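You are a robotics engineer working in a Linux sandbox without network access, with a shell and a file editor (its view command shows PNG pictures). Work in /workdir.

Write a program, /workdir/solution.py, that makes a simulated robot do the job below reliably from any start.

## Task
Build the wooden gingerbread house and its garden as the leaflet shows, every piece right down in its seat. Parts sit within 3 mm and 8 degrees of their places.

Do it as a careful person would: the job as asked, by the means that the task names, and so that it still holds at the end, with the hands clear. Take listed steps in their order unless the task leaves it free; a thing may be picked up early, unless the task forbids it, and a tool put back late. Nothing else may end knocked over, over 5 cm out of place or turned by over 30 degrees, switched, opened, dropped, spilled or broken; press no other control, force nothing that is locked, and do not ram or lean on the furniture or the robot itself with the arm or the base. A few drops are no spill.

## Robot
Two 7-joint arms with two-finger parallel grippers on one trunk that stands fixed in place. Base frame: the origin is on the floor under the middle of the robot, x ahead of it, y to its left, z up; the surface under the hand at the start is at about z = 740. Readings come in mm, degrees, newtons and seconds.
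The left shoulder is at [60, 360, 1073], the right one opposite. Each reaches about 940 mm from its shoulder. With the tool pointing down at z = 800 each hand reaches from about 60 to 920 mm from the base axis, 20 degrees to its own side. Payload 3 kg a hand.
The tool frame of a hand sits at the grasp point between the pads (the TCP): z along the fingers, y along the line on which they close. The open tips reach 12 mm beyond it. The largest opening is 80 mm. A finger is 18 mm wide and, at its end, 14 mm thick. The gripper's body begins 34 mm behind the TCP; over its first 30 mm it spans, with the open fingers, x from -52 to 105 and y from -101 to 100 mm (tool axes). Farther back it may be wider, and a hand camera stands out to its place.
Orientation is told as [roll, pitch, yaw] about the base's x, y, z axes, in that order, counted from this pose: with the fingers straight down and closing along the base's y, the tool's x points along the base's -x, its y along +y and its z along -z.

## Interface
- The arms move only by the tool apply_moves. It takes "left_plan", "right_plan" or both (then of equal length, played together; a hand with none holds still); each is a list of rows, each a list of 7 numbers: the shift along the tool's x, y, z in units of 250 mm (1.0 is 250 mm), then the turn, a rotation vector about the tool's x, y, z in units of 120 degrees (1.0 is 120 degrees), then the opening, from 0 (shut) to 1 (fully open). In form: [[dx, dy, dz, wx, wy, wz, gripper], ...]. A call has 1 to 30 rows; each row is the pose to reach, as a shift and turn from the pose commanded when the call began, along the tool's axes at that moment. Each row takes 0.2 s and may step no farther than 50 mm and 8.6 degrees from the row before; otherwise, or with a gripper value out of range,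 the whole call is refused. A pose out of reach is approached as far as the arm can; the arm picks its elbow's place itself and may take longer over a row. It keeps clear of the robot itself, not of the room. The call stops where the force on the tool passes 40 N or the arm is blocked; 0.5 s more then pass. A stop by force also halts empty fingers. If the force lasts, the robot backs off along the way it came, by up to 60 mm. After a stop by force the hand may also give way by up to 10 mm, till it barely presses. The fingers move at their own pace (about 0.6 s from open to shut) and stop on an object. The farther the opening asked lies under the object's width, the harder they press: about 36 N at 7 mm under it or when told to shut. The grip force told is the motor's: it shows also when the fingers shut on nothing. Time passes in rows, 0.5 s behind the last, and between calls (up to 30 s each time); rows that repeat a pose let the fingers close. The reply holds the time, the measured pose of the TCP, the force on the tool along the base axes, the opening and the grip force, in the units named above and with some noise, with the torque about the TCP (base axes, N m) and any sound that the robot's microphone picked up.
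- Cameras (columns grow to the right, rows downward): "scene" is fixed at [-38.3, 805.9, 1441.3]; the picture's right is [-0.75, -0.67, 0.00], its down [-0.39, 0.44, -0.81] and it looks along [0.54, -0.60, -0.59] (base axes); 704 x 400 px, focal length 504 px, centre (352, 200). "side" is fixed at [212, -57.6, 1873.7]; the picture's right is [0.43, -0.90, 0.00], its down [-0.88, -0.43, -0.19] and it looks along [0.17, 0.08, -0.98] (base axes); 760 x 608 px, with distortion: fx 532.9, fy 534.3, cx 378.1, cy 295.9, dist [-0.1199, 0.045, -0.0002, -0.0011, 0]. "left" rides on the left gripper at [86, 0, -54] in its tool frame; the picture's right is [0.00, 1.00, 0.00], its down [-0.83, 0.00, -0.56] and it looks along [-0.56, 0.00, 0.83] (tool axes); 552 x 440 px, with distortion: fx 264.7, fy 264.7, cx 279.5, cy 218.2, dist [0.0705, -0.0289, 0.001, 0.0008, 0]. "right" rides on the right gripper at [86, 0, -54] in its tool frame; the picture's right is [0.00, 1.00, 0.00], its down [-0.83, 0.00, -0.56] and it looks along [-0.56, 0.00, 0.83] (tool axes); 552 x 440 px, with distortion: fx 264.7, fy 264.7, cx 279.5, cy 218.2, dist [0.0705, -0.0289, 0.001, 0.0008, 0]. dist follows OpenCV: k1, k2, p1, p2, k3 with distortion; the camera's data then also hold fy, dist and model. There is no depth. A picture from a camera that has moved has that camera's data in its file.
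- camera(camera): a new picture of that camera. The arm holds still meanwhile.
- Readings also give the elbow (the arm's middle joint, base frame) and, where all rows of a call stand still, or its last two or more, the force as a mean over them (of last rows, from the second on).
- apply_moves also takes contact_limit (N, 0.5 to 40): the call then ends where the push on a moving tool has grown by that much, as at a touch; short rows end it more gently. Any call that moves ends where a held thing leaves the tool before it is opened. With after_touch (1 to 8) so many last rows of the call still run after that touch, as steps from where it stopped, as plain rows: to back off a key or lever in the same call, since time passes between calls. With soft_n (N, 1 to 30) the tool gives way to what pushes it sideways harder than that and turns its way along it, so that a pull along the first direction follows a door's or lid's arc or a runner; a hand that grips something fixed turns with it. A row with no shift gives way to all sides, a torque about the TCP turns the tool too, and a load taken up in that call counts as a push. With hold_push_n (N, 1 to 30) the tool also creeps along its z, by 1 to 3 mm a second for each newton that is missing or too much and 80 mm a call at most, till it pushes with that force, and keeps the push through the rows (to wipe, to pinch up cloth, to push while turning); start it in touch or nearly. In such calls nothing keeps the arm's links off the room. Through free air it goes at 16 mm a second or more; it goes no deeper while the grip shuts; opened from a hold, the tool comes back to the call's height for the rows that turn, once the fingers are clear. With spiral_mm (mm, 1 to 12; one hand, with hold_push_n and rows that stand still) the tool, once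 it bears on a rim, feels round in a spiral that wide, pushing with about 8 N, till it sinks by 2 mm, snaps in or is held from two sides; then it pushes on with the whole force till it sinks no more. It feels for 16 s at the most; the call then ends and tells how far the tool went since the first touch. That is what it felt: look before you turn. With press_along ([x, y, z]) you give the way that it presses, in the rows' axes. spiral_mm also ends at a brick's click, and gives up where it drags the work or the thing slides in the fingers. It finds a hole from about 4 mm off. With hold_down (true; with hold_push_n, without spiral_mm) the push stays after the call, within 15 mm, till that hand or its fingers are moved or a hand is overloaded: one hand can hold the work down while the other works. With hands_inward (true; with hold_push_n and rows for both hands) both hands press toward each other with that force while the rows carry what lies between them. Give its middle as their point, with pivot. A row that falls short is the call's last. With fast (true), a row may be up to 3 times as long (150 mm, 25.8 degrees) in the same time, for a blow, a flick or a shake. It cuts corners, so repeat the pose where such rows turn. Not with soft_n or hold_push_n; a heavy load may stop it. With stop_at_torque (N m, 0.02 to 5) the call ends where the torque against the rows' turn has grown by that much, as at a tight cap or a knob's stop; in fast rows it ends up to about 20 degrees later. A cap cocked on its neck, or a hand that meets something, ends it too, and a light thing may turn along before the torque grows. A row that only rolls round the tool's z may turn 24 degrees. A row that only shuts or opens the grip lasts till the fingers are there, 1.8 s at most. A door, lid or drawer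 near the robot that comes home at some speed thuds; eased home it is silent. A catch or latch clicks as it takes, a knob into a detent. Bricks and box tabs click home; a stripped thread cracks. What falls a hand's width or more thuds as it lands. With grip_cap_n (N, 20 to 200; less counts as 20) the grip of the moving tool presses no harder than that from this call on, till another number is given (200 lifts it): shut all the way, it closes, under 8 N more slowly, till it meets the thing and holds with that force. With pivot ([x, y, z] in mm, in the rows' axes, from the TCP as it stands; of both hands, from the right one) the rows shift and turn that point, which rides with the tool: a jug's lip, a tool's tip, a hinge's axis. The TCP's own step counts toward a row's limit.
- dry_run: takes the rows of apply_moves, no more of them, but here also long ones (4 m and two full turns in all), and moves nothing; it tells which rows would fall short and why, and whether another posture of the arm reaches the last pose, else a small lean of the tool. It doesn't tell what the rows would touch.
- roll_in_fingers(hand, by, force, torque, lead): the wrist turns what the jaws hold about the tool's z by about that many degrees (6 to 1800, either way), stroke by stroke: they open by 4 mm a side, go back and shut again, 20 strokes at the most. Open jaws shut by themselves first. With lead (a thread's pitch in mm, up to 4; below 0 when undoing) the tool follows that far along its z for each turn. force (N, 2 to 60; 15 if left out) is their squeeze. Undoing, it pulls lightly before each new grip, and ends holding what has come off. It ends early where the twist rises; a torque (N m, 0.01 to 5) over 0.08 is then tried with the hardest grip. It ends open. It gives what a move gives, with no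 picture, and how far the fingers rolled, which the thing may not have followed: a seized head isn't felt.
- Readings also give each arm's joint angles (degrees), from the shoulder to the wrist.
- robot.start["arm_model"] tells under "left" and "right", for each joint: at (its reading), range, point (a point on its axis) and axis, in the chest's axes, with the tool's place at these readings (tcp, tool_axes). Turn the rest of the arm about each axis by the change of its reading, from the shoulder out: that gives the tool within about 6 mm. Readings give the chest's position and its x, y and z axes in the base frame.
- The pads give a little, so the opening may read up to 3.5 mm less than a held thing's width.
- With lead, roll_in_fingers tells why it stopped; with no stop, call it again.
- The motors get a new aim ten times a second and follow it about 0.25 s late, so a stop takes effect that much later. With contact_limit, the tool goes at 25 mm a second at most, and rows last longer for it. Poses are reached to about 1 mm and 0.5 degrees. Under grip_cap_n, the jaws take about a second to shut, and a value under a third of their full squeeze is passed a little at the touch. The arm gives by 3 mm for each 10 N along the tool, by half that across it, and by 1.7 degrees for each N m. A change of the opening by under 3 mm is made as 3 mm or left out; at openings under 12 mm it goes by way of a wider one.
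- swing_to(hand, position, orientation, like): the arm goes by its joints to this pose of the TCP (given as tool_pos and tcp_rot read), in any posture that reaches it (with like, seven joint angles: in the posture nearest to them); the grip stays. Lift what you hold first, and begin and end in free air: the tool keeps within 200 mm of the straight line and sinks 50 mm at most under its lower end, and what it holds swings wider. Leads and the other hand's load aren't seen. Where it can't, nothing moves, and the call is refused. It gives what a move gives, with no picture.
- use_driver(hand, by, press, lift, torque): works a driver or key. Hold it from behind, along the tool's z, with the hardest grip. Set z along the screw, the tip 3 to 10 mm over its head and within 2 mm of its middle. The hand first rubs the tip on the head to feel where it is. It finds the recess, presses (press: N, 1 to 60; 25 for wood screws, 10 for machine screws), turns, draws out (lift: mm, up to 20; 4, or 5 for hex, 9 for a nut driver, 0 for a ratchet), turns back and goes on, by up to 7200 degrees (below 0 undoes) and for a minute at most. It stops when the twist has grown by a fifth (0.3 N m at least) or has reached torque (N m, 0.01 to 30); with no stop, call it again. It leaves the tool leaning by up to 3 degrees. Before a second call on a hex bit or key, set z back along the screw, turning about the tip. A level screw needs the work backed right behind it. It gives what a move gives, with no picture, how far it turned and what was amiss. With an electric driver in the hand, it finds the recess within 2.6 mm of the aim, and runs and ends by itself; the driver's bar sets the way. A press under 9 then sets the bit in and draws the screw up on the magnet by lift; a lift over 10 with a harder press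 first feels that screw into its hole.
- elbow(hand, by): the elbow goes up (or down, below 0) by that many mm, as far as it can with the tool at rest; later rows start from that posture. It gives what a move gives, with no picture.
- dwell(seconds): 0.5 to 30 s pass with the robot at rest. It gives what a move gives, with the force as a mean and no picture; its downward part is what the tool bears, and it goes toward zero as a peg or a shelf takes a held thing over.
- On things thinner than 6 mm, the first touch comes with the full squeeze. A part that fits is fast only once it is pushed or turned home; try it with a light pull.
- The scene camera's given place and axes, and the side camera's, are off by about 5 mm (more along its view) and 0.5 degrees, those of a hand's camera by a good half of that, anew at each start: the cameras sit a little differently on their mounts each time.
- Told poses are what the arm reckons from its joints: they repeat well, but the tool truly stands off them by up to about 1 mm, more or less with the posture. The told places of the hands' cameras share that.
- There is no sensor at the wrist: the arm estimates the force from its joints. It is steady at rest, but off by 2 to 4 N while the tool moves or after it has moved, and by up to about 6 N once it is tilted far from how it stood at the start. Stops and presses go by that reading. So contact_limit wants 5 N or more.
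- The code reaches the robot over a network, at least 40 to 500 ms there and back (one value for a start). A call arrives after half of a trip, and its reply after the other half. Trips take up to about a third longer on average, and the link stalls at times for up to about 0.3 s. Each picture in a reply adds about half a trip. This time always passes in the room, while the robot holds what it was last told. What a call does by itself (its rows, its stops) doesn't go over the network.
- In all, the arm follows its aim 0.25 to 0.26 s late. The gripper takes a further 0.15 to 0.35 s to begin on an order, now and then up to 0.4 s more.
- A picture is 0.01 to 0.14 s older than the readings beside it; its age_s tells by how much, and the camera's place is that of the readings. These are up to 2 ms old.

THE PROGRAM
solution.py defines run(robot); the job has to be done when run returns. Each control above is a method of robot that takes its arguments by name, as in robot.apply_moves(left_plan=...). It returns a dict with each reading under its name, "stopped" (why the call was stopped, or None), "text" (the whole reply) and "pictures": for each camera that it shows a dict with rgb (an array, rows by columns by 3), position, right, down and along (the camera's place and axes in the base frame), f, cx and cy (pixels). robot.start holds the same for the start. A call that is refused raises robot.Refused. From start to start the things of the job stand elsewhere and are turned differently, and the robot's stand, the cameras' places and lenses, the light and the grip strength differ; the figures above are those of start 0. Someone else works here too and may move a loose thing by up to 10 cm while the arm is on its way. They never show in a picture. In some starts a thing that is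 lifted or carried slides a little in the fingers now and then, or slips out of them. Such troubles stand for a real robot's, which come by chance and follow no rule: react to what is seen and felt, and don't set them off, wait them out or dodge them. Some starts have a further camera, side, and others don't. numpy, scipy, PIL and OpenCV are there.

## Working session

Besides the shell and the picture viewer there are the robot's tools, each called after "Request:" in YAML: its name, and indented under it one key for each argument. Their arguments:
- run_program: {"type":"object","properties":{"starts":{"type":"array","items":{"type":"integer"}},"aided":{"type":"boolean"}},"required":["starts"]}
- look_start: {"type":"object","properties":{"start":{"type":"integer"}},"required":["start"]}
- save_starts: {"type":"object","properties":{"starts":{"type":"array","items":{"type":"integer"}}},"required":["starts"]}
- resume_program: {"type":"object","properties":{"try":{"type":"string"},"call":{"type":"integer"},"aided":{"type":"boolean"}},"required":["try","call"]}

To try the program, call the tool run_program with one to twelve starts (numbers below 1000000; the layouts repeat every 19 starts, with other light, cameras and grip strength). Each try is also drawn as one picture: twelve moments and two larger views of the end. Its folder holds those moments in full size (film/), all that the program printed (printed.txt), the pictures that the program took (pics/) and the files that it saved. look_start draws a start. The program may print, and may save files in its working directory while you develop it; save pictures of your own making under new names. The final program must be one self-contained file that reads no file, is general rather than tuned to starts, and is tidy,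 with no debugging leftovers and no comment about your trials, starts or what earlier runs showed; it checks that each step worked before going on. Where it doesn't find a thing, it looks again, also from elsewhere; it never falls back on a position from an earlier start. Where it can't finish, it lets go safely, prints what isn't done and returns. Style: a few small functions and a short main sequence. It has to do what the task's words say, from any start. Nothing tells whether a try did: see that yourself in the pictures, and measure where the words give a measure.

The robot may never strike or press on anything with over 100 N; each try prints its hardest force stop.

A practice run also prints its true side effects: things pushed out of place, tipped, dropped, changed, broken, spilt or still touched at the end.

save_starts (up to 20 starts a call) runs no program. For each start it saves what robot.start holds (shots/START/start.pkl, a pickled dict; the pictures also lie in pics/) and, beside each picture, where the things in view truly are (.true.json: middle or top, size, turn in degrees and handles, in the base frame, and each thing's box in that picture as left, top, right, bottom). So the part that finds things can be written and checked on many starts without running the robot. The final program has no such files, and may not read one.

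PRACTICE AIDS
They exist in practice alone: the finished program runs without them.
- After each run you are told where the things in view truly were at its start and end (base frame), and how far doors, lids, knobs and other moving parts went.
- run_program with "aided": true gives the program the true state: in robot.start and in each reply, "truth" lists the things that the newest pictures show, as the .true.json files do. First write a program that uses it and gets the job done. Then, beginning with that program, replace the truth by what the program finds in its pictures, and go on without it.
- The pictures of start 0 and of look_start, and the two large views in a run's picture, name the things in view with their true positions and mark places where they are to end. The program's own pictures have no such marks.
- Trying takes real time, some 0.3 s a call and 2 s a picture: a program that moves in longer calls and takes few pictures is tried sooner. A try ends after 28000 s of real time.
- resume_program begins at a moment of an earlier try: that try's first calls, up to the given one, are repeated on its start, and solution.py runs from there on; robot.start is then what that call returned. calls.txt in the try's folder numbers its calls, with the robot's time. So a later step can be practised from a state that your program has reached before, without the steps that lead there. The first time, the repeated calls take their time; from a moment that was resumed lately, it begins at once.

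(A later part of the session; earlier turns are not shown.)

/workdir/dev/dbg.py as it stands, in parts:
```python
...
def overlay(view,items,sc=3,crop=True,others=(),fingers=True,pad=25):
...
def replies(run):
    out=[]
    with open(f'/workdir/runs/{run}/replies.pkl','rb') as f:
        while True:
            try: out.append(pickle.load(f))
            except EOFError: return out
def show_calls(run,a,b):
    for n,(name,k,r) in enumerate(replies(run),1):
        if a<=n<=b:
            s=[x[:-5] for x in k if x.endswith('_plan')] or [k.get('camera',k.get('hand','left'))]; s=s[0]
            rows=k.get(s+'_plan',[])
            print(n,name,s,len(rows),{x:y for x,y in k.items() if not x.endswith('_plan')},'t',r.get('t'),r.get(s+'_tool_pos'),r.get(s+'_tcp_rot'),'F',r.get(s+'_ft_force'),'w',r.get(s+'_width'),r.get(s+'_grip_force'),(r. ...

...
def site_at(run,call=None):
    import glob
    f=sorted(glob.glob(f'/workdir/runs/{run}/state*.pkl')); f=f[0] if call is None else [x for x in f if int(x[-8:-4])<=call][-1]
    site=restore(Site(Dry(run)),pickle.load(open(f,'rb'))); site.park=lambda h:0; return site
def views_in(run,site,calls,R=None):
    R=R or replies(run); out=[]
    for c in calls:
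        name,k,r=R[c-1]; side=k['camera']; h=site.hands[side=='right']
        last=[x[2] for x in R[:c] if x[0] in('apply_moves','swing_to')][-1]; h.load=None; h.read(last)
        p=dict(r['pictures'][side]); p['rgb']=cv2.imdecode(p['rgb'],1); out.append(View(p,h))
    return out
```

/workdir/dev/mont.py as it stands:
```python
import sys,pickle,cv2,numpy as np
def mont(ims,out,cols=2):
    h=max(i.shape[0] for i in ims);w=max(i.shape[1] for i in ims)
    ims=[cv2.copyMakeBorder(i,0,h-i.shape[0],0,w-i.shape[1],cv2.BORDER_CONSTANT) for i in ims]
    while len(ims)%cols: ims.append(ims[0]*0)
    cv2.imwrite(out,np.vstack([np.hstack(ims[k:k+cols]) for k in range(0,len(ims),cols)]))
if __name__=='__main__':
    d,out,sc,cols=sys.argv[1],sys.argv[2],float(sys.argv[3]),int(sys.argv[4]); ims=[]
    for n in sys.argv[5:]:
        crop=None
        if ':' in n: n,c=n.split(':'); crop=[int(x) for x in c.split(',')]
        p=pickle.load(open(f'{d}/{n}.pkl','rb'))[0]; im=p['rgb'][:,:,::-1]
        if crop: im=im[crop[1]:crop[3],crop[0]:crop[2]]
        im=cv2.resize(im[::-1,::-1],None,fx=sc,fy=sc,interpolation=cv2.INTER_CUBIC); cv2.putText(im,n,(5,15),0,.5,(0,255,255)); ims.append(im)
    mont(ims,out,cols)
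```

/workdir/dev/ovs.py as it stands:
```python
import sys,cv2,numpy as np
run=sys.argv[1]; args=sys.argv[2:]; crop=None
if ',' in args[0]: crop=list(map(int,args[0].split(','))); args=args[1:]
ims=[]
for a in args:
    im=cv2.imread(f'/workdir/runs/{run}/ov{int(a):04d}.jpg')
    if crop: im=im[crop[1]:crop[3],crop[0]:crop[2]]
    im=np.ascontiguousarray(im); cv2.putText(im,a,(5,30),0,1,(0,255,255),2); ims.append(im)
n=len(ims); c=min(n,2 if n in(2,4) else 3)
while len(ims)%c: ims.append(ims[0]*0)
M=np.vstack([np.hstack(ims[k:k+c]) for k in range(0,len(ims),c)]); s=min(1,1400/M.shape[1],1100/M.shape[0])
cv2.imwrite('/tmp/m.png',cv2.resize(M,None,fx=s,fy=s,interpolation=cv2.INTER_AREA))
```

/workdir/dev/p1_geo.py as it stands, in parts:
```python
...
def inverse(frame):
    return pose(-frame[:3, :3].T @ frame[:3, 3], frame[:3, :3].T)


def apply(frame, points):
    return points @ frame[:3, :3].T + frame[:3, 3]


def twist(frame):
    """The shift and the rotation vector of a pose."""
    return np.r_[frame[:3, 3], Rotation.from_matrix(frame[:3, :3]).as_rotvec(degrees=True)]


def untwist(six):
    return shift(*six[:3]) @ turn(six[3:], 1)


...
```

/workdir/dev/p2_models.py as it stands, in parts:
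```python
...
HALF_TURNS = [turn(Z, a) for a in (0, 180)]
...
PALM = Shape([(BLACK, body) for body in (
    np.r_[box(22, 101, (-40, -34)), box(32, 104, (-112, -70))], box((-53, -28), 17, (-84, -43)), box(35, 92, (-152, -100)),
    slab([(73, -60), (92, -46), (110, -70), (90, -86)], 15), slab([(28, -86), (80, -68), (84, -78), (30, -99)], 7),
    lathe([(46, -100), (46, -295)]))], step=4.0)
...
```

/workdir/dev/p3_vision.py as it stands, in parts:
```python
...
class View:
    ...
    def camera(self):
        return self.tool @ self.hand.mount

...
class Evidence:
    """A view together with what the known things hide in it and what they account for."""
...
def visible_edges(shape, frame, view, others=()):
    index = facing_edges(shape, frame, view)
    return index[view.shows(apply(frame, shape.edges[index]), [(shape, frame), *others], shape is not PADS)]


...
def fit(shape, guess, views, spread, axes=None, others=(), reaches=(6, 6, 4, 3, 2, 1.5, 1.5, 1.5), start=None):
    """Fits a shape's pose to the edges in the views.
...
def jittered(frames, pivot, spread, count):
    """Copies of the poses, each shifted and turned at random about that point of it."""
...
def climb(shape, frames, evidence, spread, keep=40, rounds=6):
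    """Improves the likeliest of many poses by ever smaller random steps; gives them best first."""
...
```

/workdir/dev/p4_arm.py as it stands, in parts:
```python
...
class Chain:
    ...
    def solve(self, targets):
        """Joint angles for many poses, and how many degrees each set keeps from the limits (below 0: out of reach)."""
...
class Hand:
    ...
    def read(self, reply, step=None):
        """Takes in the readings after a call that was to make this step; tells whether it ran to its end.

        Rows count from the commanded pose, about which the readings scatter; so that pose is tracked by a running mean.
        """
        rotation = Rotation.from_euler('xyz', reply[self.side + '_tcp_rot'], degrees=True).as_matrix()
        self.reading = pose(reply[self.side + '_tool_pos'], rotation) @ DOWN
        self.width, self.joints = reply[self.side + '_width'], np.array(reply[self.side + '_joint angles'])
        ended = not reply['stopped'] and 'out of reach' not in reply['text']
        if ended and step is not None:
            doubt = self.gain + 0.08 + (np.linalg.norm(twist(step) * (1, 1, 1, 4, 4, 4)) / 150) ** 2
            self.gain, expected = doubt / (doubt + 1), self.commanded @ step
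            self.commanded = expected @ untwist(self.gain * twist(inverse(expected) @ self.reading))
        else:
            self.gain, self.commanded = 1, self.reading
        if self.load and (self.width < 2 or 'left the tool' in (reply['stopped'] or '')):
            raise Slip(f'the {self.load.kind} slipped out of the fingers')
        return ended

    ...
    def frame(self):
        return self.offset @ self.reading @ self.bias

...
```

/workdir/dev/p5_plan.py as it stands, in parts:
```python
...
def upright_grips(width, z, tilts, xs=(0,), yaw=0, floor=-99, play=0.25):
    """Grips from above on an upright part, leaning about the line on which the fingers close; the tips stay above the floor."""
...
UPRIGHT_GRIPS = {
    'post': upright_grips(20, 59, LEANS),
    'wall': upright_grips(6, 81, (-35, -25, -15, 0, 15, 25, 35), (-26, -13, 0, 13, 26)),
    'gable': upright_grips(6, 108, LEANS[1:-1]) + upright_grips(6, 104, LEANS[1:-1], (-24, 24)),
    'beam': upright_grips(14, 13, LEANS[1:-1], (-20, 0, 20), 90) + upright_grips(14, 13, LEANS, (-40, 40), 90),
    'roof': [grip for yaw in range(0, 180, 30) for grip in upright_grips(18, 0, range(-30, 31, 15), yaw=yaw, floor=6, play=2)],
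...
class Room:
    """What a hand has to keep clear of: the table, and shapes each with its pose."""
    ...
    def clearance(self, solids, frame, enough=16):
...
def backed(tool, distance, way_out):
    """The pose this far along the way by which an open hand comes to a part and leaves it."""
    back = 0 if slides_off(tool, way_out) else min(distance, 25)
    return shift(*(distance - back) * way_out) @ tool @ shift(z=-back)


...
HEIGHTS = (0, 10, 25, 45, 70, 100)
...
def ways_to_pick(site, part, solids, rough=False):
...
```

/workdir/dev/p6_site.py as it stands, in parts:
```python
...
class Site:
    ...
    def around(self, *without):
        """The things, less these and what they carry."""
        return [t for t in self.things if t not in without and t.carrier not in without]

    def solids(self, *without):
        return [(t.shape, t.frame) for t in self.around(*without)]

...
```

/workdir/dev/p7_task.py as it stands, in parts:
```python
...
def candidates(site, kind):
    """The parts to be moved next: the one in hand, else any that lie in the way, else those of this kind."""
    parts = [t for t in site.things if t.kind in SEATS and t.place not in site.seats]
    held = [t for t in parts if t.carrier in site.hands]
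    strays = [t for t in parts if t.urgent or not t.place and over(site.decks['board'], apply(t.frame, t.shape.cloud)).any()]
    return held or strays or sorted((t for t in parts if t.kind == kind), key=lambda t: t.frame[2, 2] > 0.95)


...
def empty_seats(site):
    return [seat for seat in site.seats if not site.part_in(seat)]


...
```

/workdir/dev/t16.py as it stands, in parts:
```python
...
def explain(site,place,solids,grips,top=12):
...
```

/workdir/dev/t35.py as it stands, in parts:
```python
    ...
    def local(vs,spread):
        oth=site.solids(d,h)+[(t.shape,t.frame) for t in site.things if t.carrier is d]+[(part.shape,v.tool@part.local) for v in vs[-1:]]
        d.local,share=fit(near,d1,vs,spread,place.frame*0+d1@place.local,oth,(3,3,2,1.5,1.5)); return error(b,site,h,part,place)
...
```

```bash
cd /workdir/dev; cat > t36.py <<'E'
from t16 import *
site=site_at('012_start5',833)
print(site.decks['board'].frame[:3,3], len(site.failures), site.bounds)
for t in site.things:
    if t.kind in ('fence','tray','rack','leaflet'): print(t.kind,t.frame[:3,3],t.frame[2,2].round(2),t.place in site.seats, t.place in site.stores)
seat=empty_seats(site)[0]; print('seat',seat.frame[:3,3],seat.local[:3,3])
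parts=candidates(site,'fence')
explain(site,seat,site.solids(parts[0]),UPRIGHT_GRIPS['fence'],8)
for p in parts: print(len(ways_to_pick(site,p,site.solids(p)))); explain(site,p,site.solids(p),UPRIGHT_GRIPS['fence'],8)
print([ (t.kind,np.abs(t.local[:3,:3].T@t.local[:3,:3]-np.eye(3)).max()) for t in site.things if np.abs(t.local[:3,:3].T@t.local[:3,:3]-np.eye(3)).max()>1e-6])
E
OMP_NUM_THREADS=1 python t36.py; python ovs.py 012_start5 139 153 175 191
```

```text
[522.6  132.96 757.65] 2 [[ 251.61 -460.11]
 [ 933.29  716.39]]
tray [ 445.96 -154.5   758.23] 1.0 False False
fence [454.77  28.88 757.78] 1.0 True False
fence [ 413.09 -230.46  758.3 ] 1.0 False True
rack [562.9  397.77 758.88] 1.0 False False
leaflet [705.76 192.74 743.62] 1.0 False False
seat [626.84  66.27 757.46] [ 88. -87.   0.]
56 [ -0.  25. -78.] [-4.  0.  5. 12. 16. 16.] 2.4 ik 54.0 30.0 wrist [16, 16] 223
56 [  0. -25. 102.] [-4.  0.  5. 12. 16. 16.] 2.4 ik 10.0 53.0 wrist [16, 16] 223
56 [ -0.  10. -78.] [-6.  2.  8. 16. 16. 16.] 4.0 ik 60.0 19.0 wrist [16, 16] 239
56 [  0. -10. 102.] [-7. -1. 10. 16. 16. 16.] 4.0 ik 15.0 53.0 wrist [16, 16] 239
56 [ -0.   0. -78.] [-8. -6.  4. 11. 16. 16.] 4.0 ik 63.0 14.0 wrist [16, 16] 242
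56 [ -0. -10. -78.] [-6. -8. -8.  3. 12. 16.] 4.0 ik 61.0 21.0 wrist [-7, 16] 239
56 [ -0.  40. -78.] [-9. -5. -1.  8. 16. 16.] 2.8 ik 45.0 46.0 wrist [16, 16] 194
56 [  0. -40. 102.] [-9. -5. -1.  8. 16. 16.] 2.8 ik 4.0 50.0 wrist [16, 16] 194
29
56 [-0.  0.  2.] [16. 16. 16. 16. 16. 16.] 4.0 ik 56.0 14.0 wrist [16, 16] 243
56 [   0.   -0. -178.] [16. 16. 16. 16. 16. 16.] 4.0 ik 56.0 14.0 wrist [16, 16] 243
6 [ -0.  -0. -88.] [16. 16. 16. 16. 16. 16.] 4.0 ik 56.0 12.0 wrist [16, 16] 247
6 [ 0.  0. 92.] [16. 16. 16. 16. 16. 16.] 4.0 ik 12.0 14.0 wrist [16, 16] 247
6 [  0. -10.  92.] [16. 16. 16. 16. 16. 16.] 4.0 ik 12.0 15.0 wrist [16, 16] 244
6 [ -0.  10. -88.] [16. 16. 16. 16. 16. 16.] 4.0 ik 52.0 15.0 wrist [16, 16] 244
56 [ -0. -10.   2.] [16. 16. 16. 16. 16. 16.] 4.0 ik 48.0 12.0 wrist [16, 16] 240
56 [   0.   10. -178.] [16. 16. 16. 16. 16. 16.] 4.0 ik 57.0 12.0 wrist [16, 16] 240
[]
```

View /tmp/m.png

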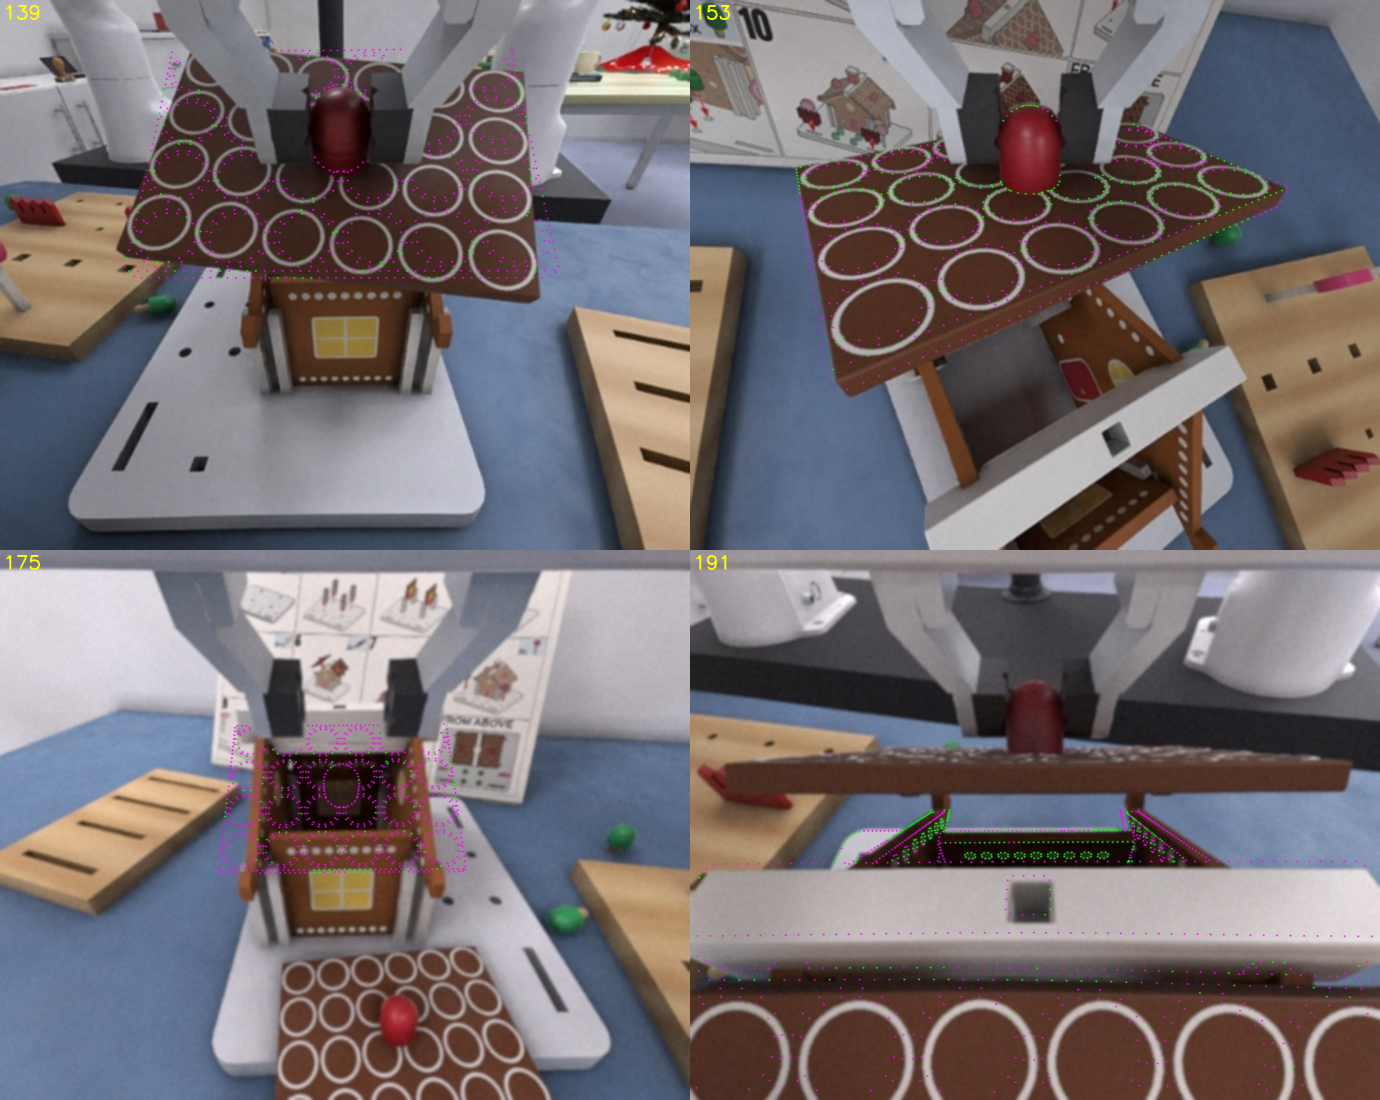

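```bash
cd /workdir/dev; cat > t38.py <<'E'
from dbg import *
run='012_start5'; R=replies(run)
for st,calls in ((415,(409,413,415)),(439,(437,442,444))):
  s2=site_at(run,st); h=[h for h in s2.hands if h.load][0]; part=h.load; l0=part.local.copy()
  for c in calls:
    v=views_in(run,s2,[c],R)[0]; h.load=part; part.local=l0
    loose=[4,1,4,6,8,6]
    starts = v.tool @ jittered(l0[None], apply(inverse(part.local), np.zeros(3)), loose, 3000)
    starts = climb(part.shape, starts, [Evidence(v)], [1,.3,1,1.5,1.5,1.5], 20, 6)
    res=[fit(part.shape,v.tool@l0,[v],loose,v.tool,[],(4,3,2,2,1.5,1.5,1.5),s) for s in starts[:5]]
    f,sh=max(res,key=lambda r:r[1]); print(c,twist(inverse(v.tool)@f@inverse(l0)),round(sh,2),'down in tool',-v.tool[2,:3],'com in tool',apply(l0,np.array([0,0,1.])))
show_calls(run,409,413); show_calls(run,437,442)
E
OMP_NUM_THREADS=1 python t38.py | cut -c1-220
```

```text
409 [-0.04 -0.    0.06  0.   -0.05 -0.  ] 0.89 down in tool [-0.25 -0.01  0.97] com in tool [-8.03 -0.12 20.62]
413 [ 0.05  0.36  1.42 -1.89  1.04  6.61] 0.88 down in tool [ 0.35 -0.01  0.94] com in tool [-8.03 -0.12 20.62]
415 [ 0.22  0.29  1.33 -1.98  0.94  6.56] 0.83 down in tool [ 0.35 -0.01  0.94] com in tool [-8.03 -0.12 20.62]
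437 [-0.16 -0.02  0.14  0.03 -0.03  0.04] 0.9 down in tool [ 0.25 -0.    0.97] com in tool [ 8.24 -0.03 21.65]
442 [ 0.15 -0.02 -0.09 -0.43 -3.36 -0.37] 0.9 down in tool [-0.28  0.29  0.92] com in tool [ 8.24 -0.03 21.65]
444 [ 0.18 -0.04 -0.12 -0.39 -3.34 -0.36] 0.89 down in tool [-0.28  0.28  0.92] com in tool [ 8.24 -0.03 21.65]
409 camera left 0 {'camera': 'left'} t None None None F None w None None 
410 apply_moves left 22 {} t 752.8 [574.1, 455.3, 864.6] [-18.3, 4.1, 13.5] F [1.1, -0.4, 0.5] w 16.8 43.9 
411 apply_moves left 22 {} t 757.9 [615.4, 261.2, 910.2] [-9.4, -17.3, -115.2] F [0.9, 0.1, -0.4] w 16.8 44.1 
412 apply_moves left 10 {} t 760.5 [609.1, 186.5, 929.7] [0.6, -20.4, -168.3] F [0.2, 0.1, 0.2] w 16.8 43.7 
413 camera left 0 {'camera': 'left'} t None None None F None w None None 
437 camera left 0 {'camera': 'left'} t None None None F None w None None 
438 apply_moves left 14 {} t 800.9 [690.8, -135.9, 771.1] [-5.6, -1.7, -49.7] F [-0.3, -0.1, 0.3] w 16.8 44.4 
439 apply_moves left 6 {'contact_limit': 20} t 803.5 [690.4, -135.9, 821.0] [-5.6, -1.8, -49.7] F [0.4, 0.0, 0.6] w 16.8 43.9 
440 dry_run left 9 {} t None None None F None w None None 
441 apply_moves left 15 {} t 807.9 [608.5, 185.2, 932.0] [-17.3, 16.2, -18.5] F [0.4, -0.2, 0.9] w 16.8 44.3 
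442 camera left 0 {'camera': 'left'} t None None None F None w None None 
```

```bash
cd /workdir/dev; python - <<'E'
s=open('p4_arm.py').read()
a,b=s.index("        ended = not reply['stopped']"),s.index("        if self.load and (self.width < 2")
s=s[:a]+'''        miss = twist(inverse(self.reading) @ self.commanded @ step) if step is not None else np.full(6, 9)
        ended = not reply['stopped'] and np.abs(miss).max() < 4
        doubt = self.gain + 0.08 + (np.linalg.norm(twist(step) * (1, 1, 1, 4, 4, 4)) / 150) ** 2 if ended else 1e6
        self.gain, self.commanded = doubt / (doubt + 1), self.reading @ untwist(miss / (doubt + 1))
'''+s[b:]
open('p4_arm.py','w').write(s)
E
cat > t36.py <<'E'
from t16 import *
site=site_at('012_start5',833)
seat=empty_seats(site)[0]
parts=candidates(site,'fence')
L=[t for t in site.things if t.kind=='leaflet'][0]; print(L.frame, inverse(site.decks['board'].frame)@L.frame)
for w,yaw,z in ((56,90,18),(6,0,22)):
  for tilt in range(-60,61,10):
    g=upright_grips(w,z,[tilt],yaw=yaw)[0]
    for tw in HALF_TURNS:
        t=seat.frame@tw@g.frame
        c={}
        for o in site.around(parts[0]):
            v=min(Room([(o.shape,o.frame)]).clearance(PALM,backed(t,h,Z)) for h in HEIGHTS)
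            if v<8: c[o.kind]=min(round(v),c.get(o.kind,99))
        if min(c.values(),default=9)>-9: print(w,tilt,round(tw[0,0]),c,[round(h.chain.solve(t[None])[1][0]) for h in site.hands])
E
OMP_NUM_THREADS=1 python t36.py
```

```text
[[ -0.09   1.    -0.   705.76]
 [ -1.    -0.09   0.01 192.74]
 [  0.01   0.     1.   743.62]
 [  0.     0.     0.     1.  ]] [[ -0.29   0.96  -0.   191.63]
 [ -0.96  -0.29   0.01  20.18]
 [  0.01   0.     1.   -13.69]
 [  0.     0.     0.     1.  ]]
56 -30 1 {'leaflet': -4} [6, 48]
56 -20 1 {'lollipop': 2, 'leaflet': -3} [11, 49]
56 -10 1 {'lollipop': -7, 'leaflet': 1} [15, 49]
56 -10 -1 {'lollipop': -6, 'gable': -5, 'leaflet': 5, 'roof': -8, 'beam': 6} [58, 21]
56 0 -1 {'lollipop': 7, 'gable': -5, 'leaflet': 2, 'roof': -8} [58, 15]
56 10 -1 {'gable': -6, 'leaflet': 1, 'roof': -3} [56, 20]
56 20 -1 {'gable': 5, 'leaflet': -3, 'roof': 3} [52, 26]
56 30 -1 {'leaflet': -4} [47, 37]
```

View /workdir/runs/012_start5/film.png

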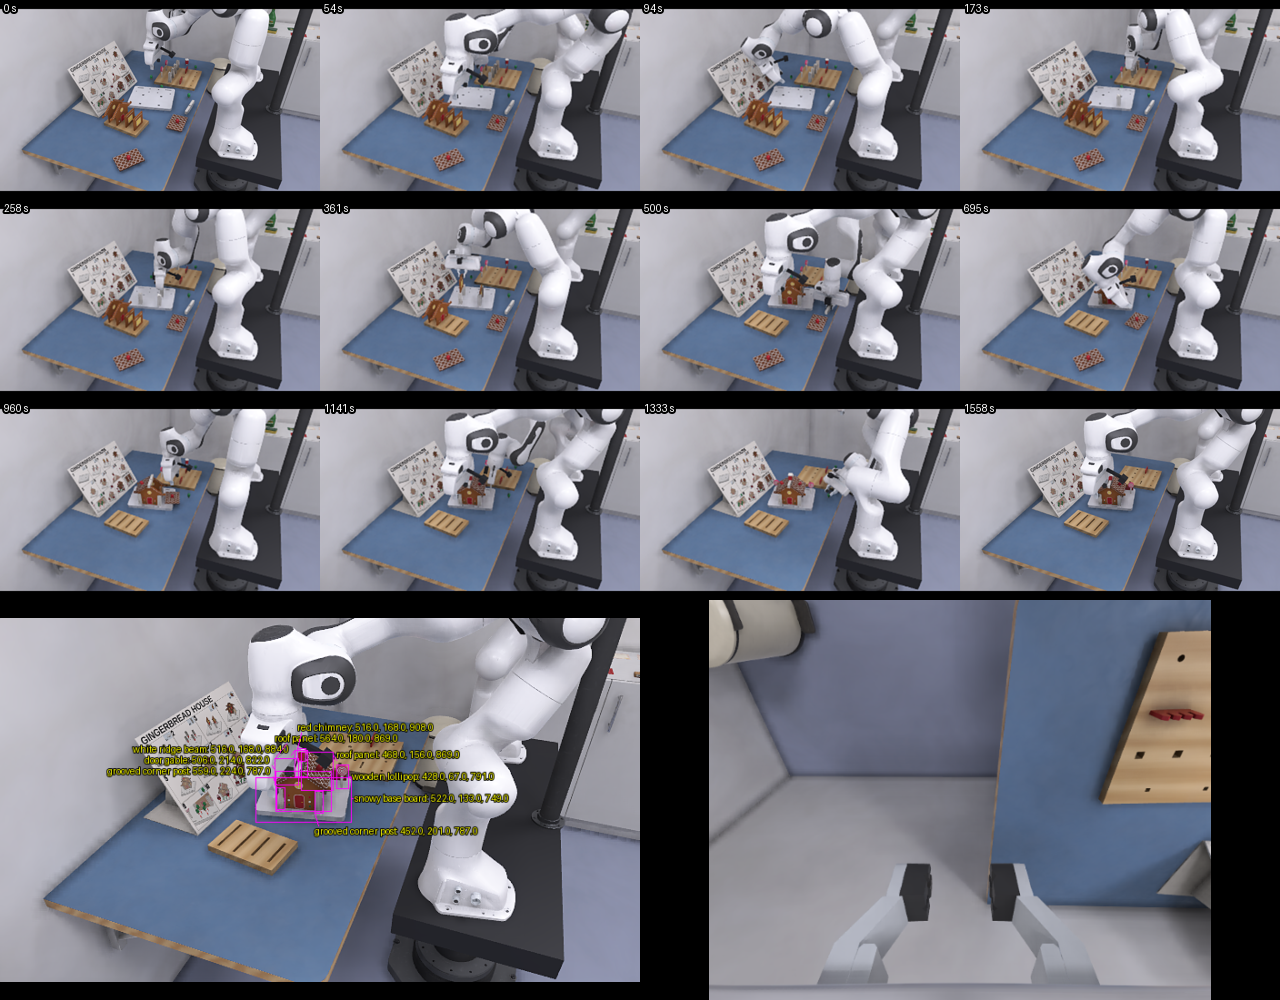

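```bash
cd /workdir/dev; cat t20.py; ls /tmp/*.pkl | head -30; ls ../runs | head -80 | tr '\n' ' '; grep -n "search leaflet" ../runs/01*/log.txt | cut -c1-200
```

```text
import dbg
from dbg import *
import resource
def offline_site(run):
    site=Site(Dry(run)); site.park=lambda h:0
    R=replies(run); cams=[n for n,(name,k,r) in enumerate(R,1) if name=='camera']
    batches=[]
    for c in cams[:24]:
        s=R[c-1][1]['camera']
        if not batches or batches[-1][0]!=s or (len(batches)==2 and len(batches[-1][1])==5): batches.append((s,[]))
        batches[-1][1].append(c)
    batches=batches[:4]; batches[3]=(batches[3][0],batches[3][1][:len(batches[3][1])][:6])
    it=iter(batches)
    def nxt(hand,*a):
        s,calls=next(it); assert s==hand.side
        vs=views_in(run,site,calls,R); return [v for v in vs if v.width>79]
    site.overview=nxt; site.circle_views=nxt
    return site
if __name__=='__main__':
  for run in sys.argv[1:]:
    i=int(run.split('start')[1]); site=offline_site(run); t=time.time(); log=[]
    dbg.note=lambda *a,**k: log.append(a)
    site.survey(); tt=truth(i)
    print(run,round(time.time()-t),'s',resource.getrusage(0).ru_maxrss//1000,'MB lost',[t.kind for t in site.lost])
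    print('  ',' | '.join(f"{a[1][:4]} {a[2][0][0][:2].astype(int)} z{a[2][0][1]:.1f} {a[2][0][2]:.2f} {a[2][0][3]:.2f}" for a in log if a[0]=='search'))
    print('   T',[(x['name'][-4:],x['centre'][:2]) for x in [tt[0]]+tt[9:13]+tt[15:16]])
/tmp/bench.pkl
/tmp/k0.pkl
/tmp/k1.pkl
/tmp/k14.pkl
/tmp/k16.pkl
/tmp/k17.pkl
/tmp/k3.pkl
/tmp/k5.pkl
/tmp/k8.pkl
/tmp/s7.pkl
/tmp/track.pkl
002_start0 003_start0 004_start0 005_start0 005_start1 005_start14 005_start16 005_start17 005_start3 005_start5 005_start8 006_start0 006_start16 006_start5 006_start8 007_start0 007_start1 008_start7 009_start1 009_start2 009_start3 009_start4 009_start5 009_start6 010_start3 010_start4 011_start3 011_start4 011_start5 012_start3 012_start5 ../runs/010_start3/log.txt:4:33s c22 p10 search leaflet [(array([ 939., -198.,  869.]), 1.0, 0.98), (array([ 939., -198.,  869.]), 1.0, 0.85), (array([ 943., -172.,  869.]), 1.0, 0.82), (array([ 943.,
../runs/010_start4/log.txt:4:34s c22 p10 search leaflet [(array([978., 112., 868.]), 1.0, 0.77), (array([978., 115., 868.]), 1.0, 0.67), (array([978., 115., 868.]), 1.0, 0.66), (array([978., 115., 868
../runs/011_start3/log.txt:4:33s c22 p10 search leaflet [(array([ 941., -181.,  869.]), 1.0, 0.9), (array([ 943., -172.,  868.]), 1.0, 0.8), (array([ 939., -198.,  868.]), 1.0, 0.8), (array([ 943., -1
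../runs/011_start4/log.txt:4:32s c22 p10 search leaflet [(array([977., 120., 868.]), 1.0, 0.68), (array([982., 102., 868.]), 1.0, 0.59), (array([978.,  89., 868.]), 1.0, 0.53), (array([969., 110., 869
../runs/011_start5/log.txt:4:34s c22 p10 search leaflet [(array([801., 185., 871.]), 1.0, 0.94), (array([805., 184., 872.]), 1.0, 0.93), (array([801., 185., 871.]), 1.0, 0.93), (array([805., 184., 873
../runs/012_start3/log.txt:4:32s c22 p10 search leaflet [(array([ 941., -185.,  869.]), 1.0, 1.04), (array([ 941., -181.,  869.]), 1.0, 0.95), (array([ 939., -199.,  869.]), 1.0, 0.82), (array([ 934.,
../runs/012_start5/log.txt:4:34s c22 p10 search leaflet [(array([800., 185., 872.]), 1.0, 1.0), (array([800., 185., 872.]), 1.0, 0.92), (array([806., 187., 870.]), 1.0, 0.79), (array([806., 187., 870.
```

```bash
cd /workdir/dev; cat > t39.py <<'E'
from dbg import *
run='012_start5'; R=replies(run); site=site_at(run,47)
L=[t for t in site.things if t.kind=='leaflet'][0]
cams=[n for n,(name,k,r) in enumerate(R,1) if name=='camera']
vs=views_in(run,site,cams,R)
sc=[len(visible_edges(L.shape,L.frame,v)) for v in vs]
order=np.argsort(sc)[::-1]
pick=[]
for k in order:
    if all(np.linalg.norm(vs[k].camera[:3,3]-vs[j].camera[:3,3])>150 for j in pick): pick.append(k)
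ims=[overlay(vs[k],[(L.shape,L.frame)],1.2,False) for k in pick[:4]]
cv2.imwrite('/tmp/m.png',np.vstack([np.hstack(ims[:2]),np.hstack(ims[2:])])); print([cams[k] for k in pick[:4]])
E
OMP_NUM_THREADS=1 python t39.py
```

```text
[689, 515, 16, 7]
```

View /tmp/m.png

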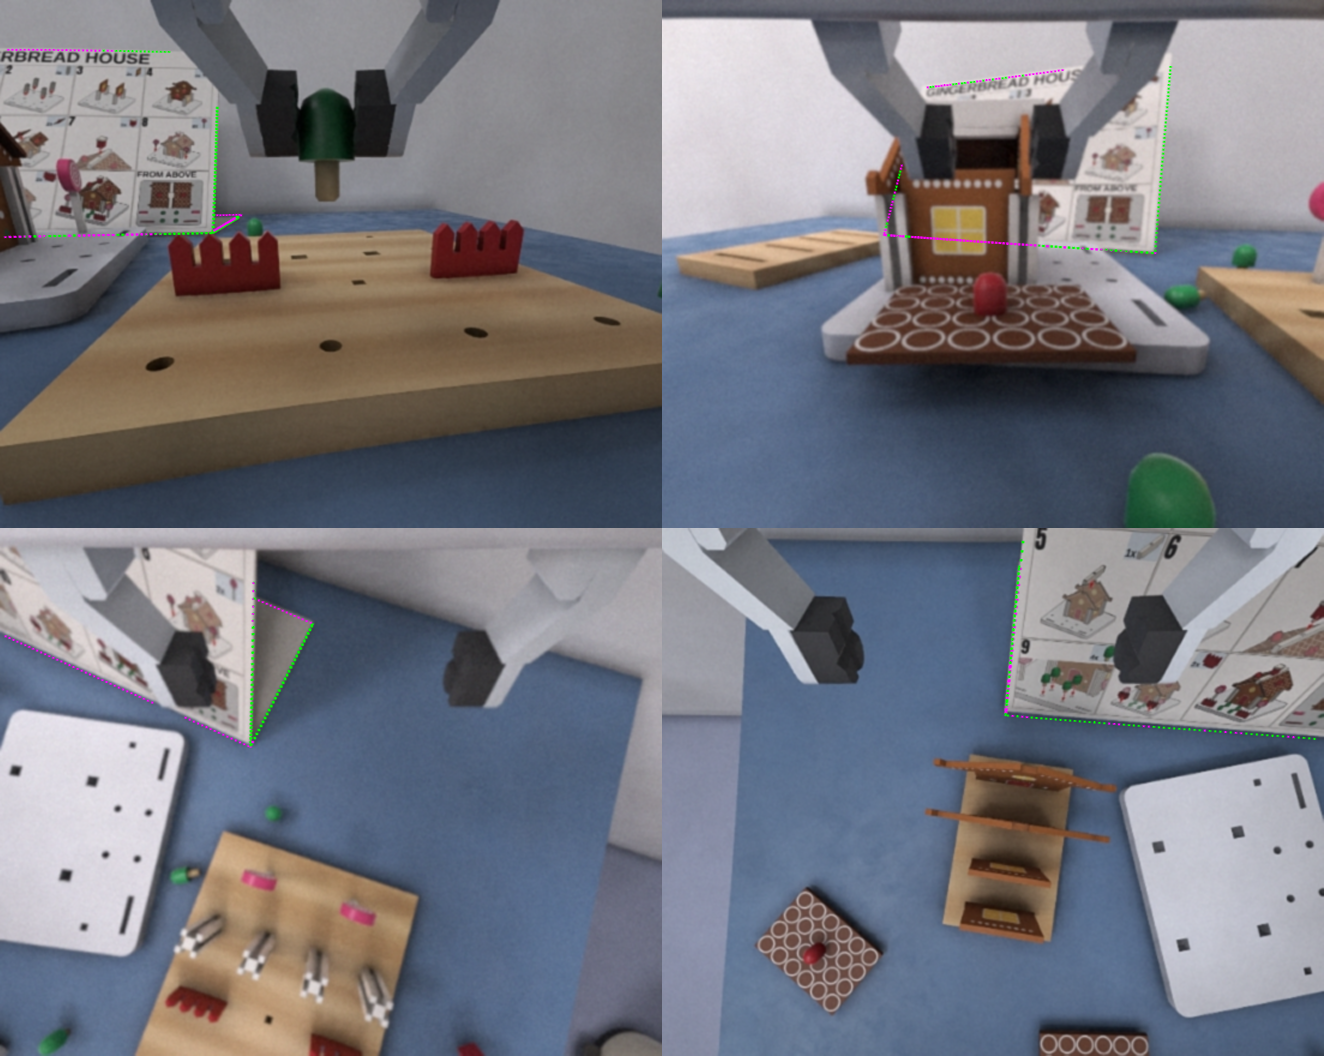

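```bash
cd /workdir/dev; grep -E "follow board|felt|pushed" ../runs/012_start5/log.txt | sed -E 's/ +/ /g; s/\[ /[/' | awk '{ if ($4=="follow") { gsub(/\[/,"",$6); if (($6>1.2||$6<-1.2||$7>1.2||$7<-1.2)) print } else print }' | cut -c1-110 | head -30; python - <<'E'
from dbg import *
R=replies('012_start5')
for c in (93,270,297,450,479):
    t=R[c-1][2]['text']; print(c,R[c-1][2]['stopped'], [l for l in t.split('\n') if not l.startswith(('left_','right_','chest','t:'))], R[c-1][2]['t']-R[c-2][2]['t'])
E
```

```text
97s c47 p21 follow board -0.03 -0.03 -0.02 0.02 0.02 0.03] 0.94 #7
150s c67 p25 pushed post False [0.15 -1.63 12.53 0.12 -0.01 -0.2 ] 
155s c68 p25 felt post [-0.39 0.07 -0.17 -0.08 0.19 0.2 ] 
159s c72 p26 follow board -0.14 -0.09 0.54 -0.01 -0.01 0. ] 0.92 #24
180s c88 p30 follow board -0.18 -0. 0.47 0.02 0.17 0.25] 0.84 #33
184s c92 p30 pushed post False [-0.97 -1.2 11.71 -0.05 -0.02 -0.29] 
203s c93 p30 felt post [5.62 -5.11 -0.77 1.05 -0.01 0.63] 
208s c97 p31 follow board -3.76 -1.95 -0.73 -0.3 0.18 0.1 ] 0.74 #34
225s c107 p36 follow board -0. 0.07 0.57 0.29 0.06 0.32] 0.88 #36
251s c127 p40 pushed post False [-0.81 1.95 12.25 0.18 -0.24 -0.17] 
255s c128 p40 felt post [-0.13 -0.02 0.05 0.38 0.16 -0.06] 
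279s c146 p44 follow board -0.53 -0.01 0.25 -0.03 -0.03 -0.06] 0.89 #53
285s c152 p45 pushed post False [1.8 1.49 12.61 0.1 -0.08 -0.01] 
290s c153 p45 felt post [-0.48 0.46 0.21 0.01 -0.08 0.09] 
294s c157 p46 follow board -0.22 0.2 0.38 0.13 0. 0.08] 0.87 #56
324s c179 p50 pushed wall True [0.72 -0.16 -0.43 0.12 0.17 0.25] 
328s c183 p51 follow board -0.28 -0.1 -0.04 0.04 -0.06 0.08] 0.82 #66
354s c199 p54 follow board -0.1 -0.64 -0.61 0.02 0.06 0.08] 0.91 #73
356s c201 p55 follow board -0.03 0.3 -0.03 0.01 -0.05 -0. ] 0.89 #75
366s c207 p55 pushed wall True [0.41 1.54 0.01 -0.01 0.22 -0.09] 
390s c225 p59 follow board -0.37 0.35 0.59 0.02 -0.08 0.1 ] 0.89 #83
402s c233 p60 pushed gable True [1.26 -2.1 -0.62 -0.21 0.07 -0.02] 
452s c265 p71 follow board -0.17 0.02 -0.21 -0.06 0.06 -0.05] 0.89 #97
457s c269 p71 pushed gable False [0.53 1.85 71.46 0.04 -0.23 -0. ] 
472s c270 p71 felt gable [-1.51 -0. 1.48 0.94 0.28 0.49] 
476s c274 p72 follow board -0.01 -0.33 0.12 -0.13 0.03 0.08] 0.77 #98
506s c290 p75 follow board -0.23 0.65 -0.48 0.11 -0.07 0.08] 0.73 #103
513s c296 p76 pushed beam False [2.4 1.5 8.56 -0.45 -0.21 -0.15] 
518s c297 p76 felt beam [0.31 3.54 -0.84 -0.34 -0.01 -0.05] 
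539s c311 p82 follow board -0.06 -0.15 0.31 -0.31 0.08 0.02] 0.64 #112
93 None ["left joints allow a turn about the tool's z of: [190.0, -220.0]", 'the left tool went since the first touch: [-4.3, -7.0, -0.3]'] 18.80000000000001
270 stopped in row 2 (left hand): it sank and bears again, or is held from two sides; the commanded pose is now the measured one ["left joints allow a turn about the tool's z of: [290.0, -70.0]", 'the left tool went since the first touch: [-0.5, -3.7, -70.0]', 'stopped in row 2 (left hand): it sank and bears again, or is held from two sides; the commanded pose is now the measured one'] 15.599999999999966
297 stopped in row 2 (right hand): it sank and bears again, or is held from two sides; the commanded pose is now the measured one ["right joints allow a turn about the tool's z of: [190.0, -180.0]", 'the right tool went since the first touch: [-2.4, 1.2, -8.9]', 'stopped in row 2 (right hand): it sank and bears again, or is held from two sides; the commanded pose is now the measured one'] 5.0
450 None ["left joints allow a turn about the tool's z of: [240.0, -130.0]", 'the left tool went since the first touch: [-1.5, -4.9, -4.3]'] 17.200000000000045
479 None ["right joints allow a turn about the tool's z of: [110.0, -300.0]", 'the right tool went since the first touch: [0.8, 0.9, 0.1]'] 17.199999999999932
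```

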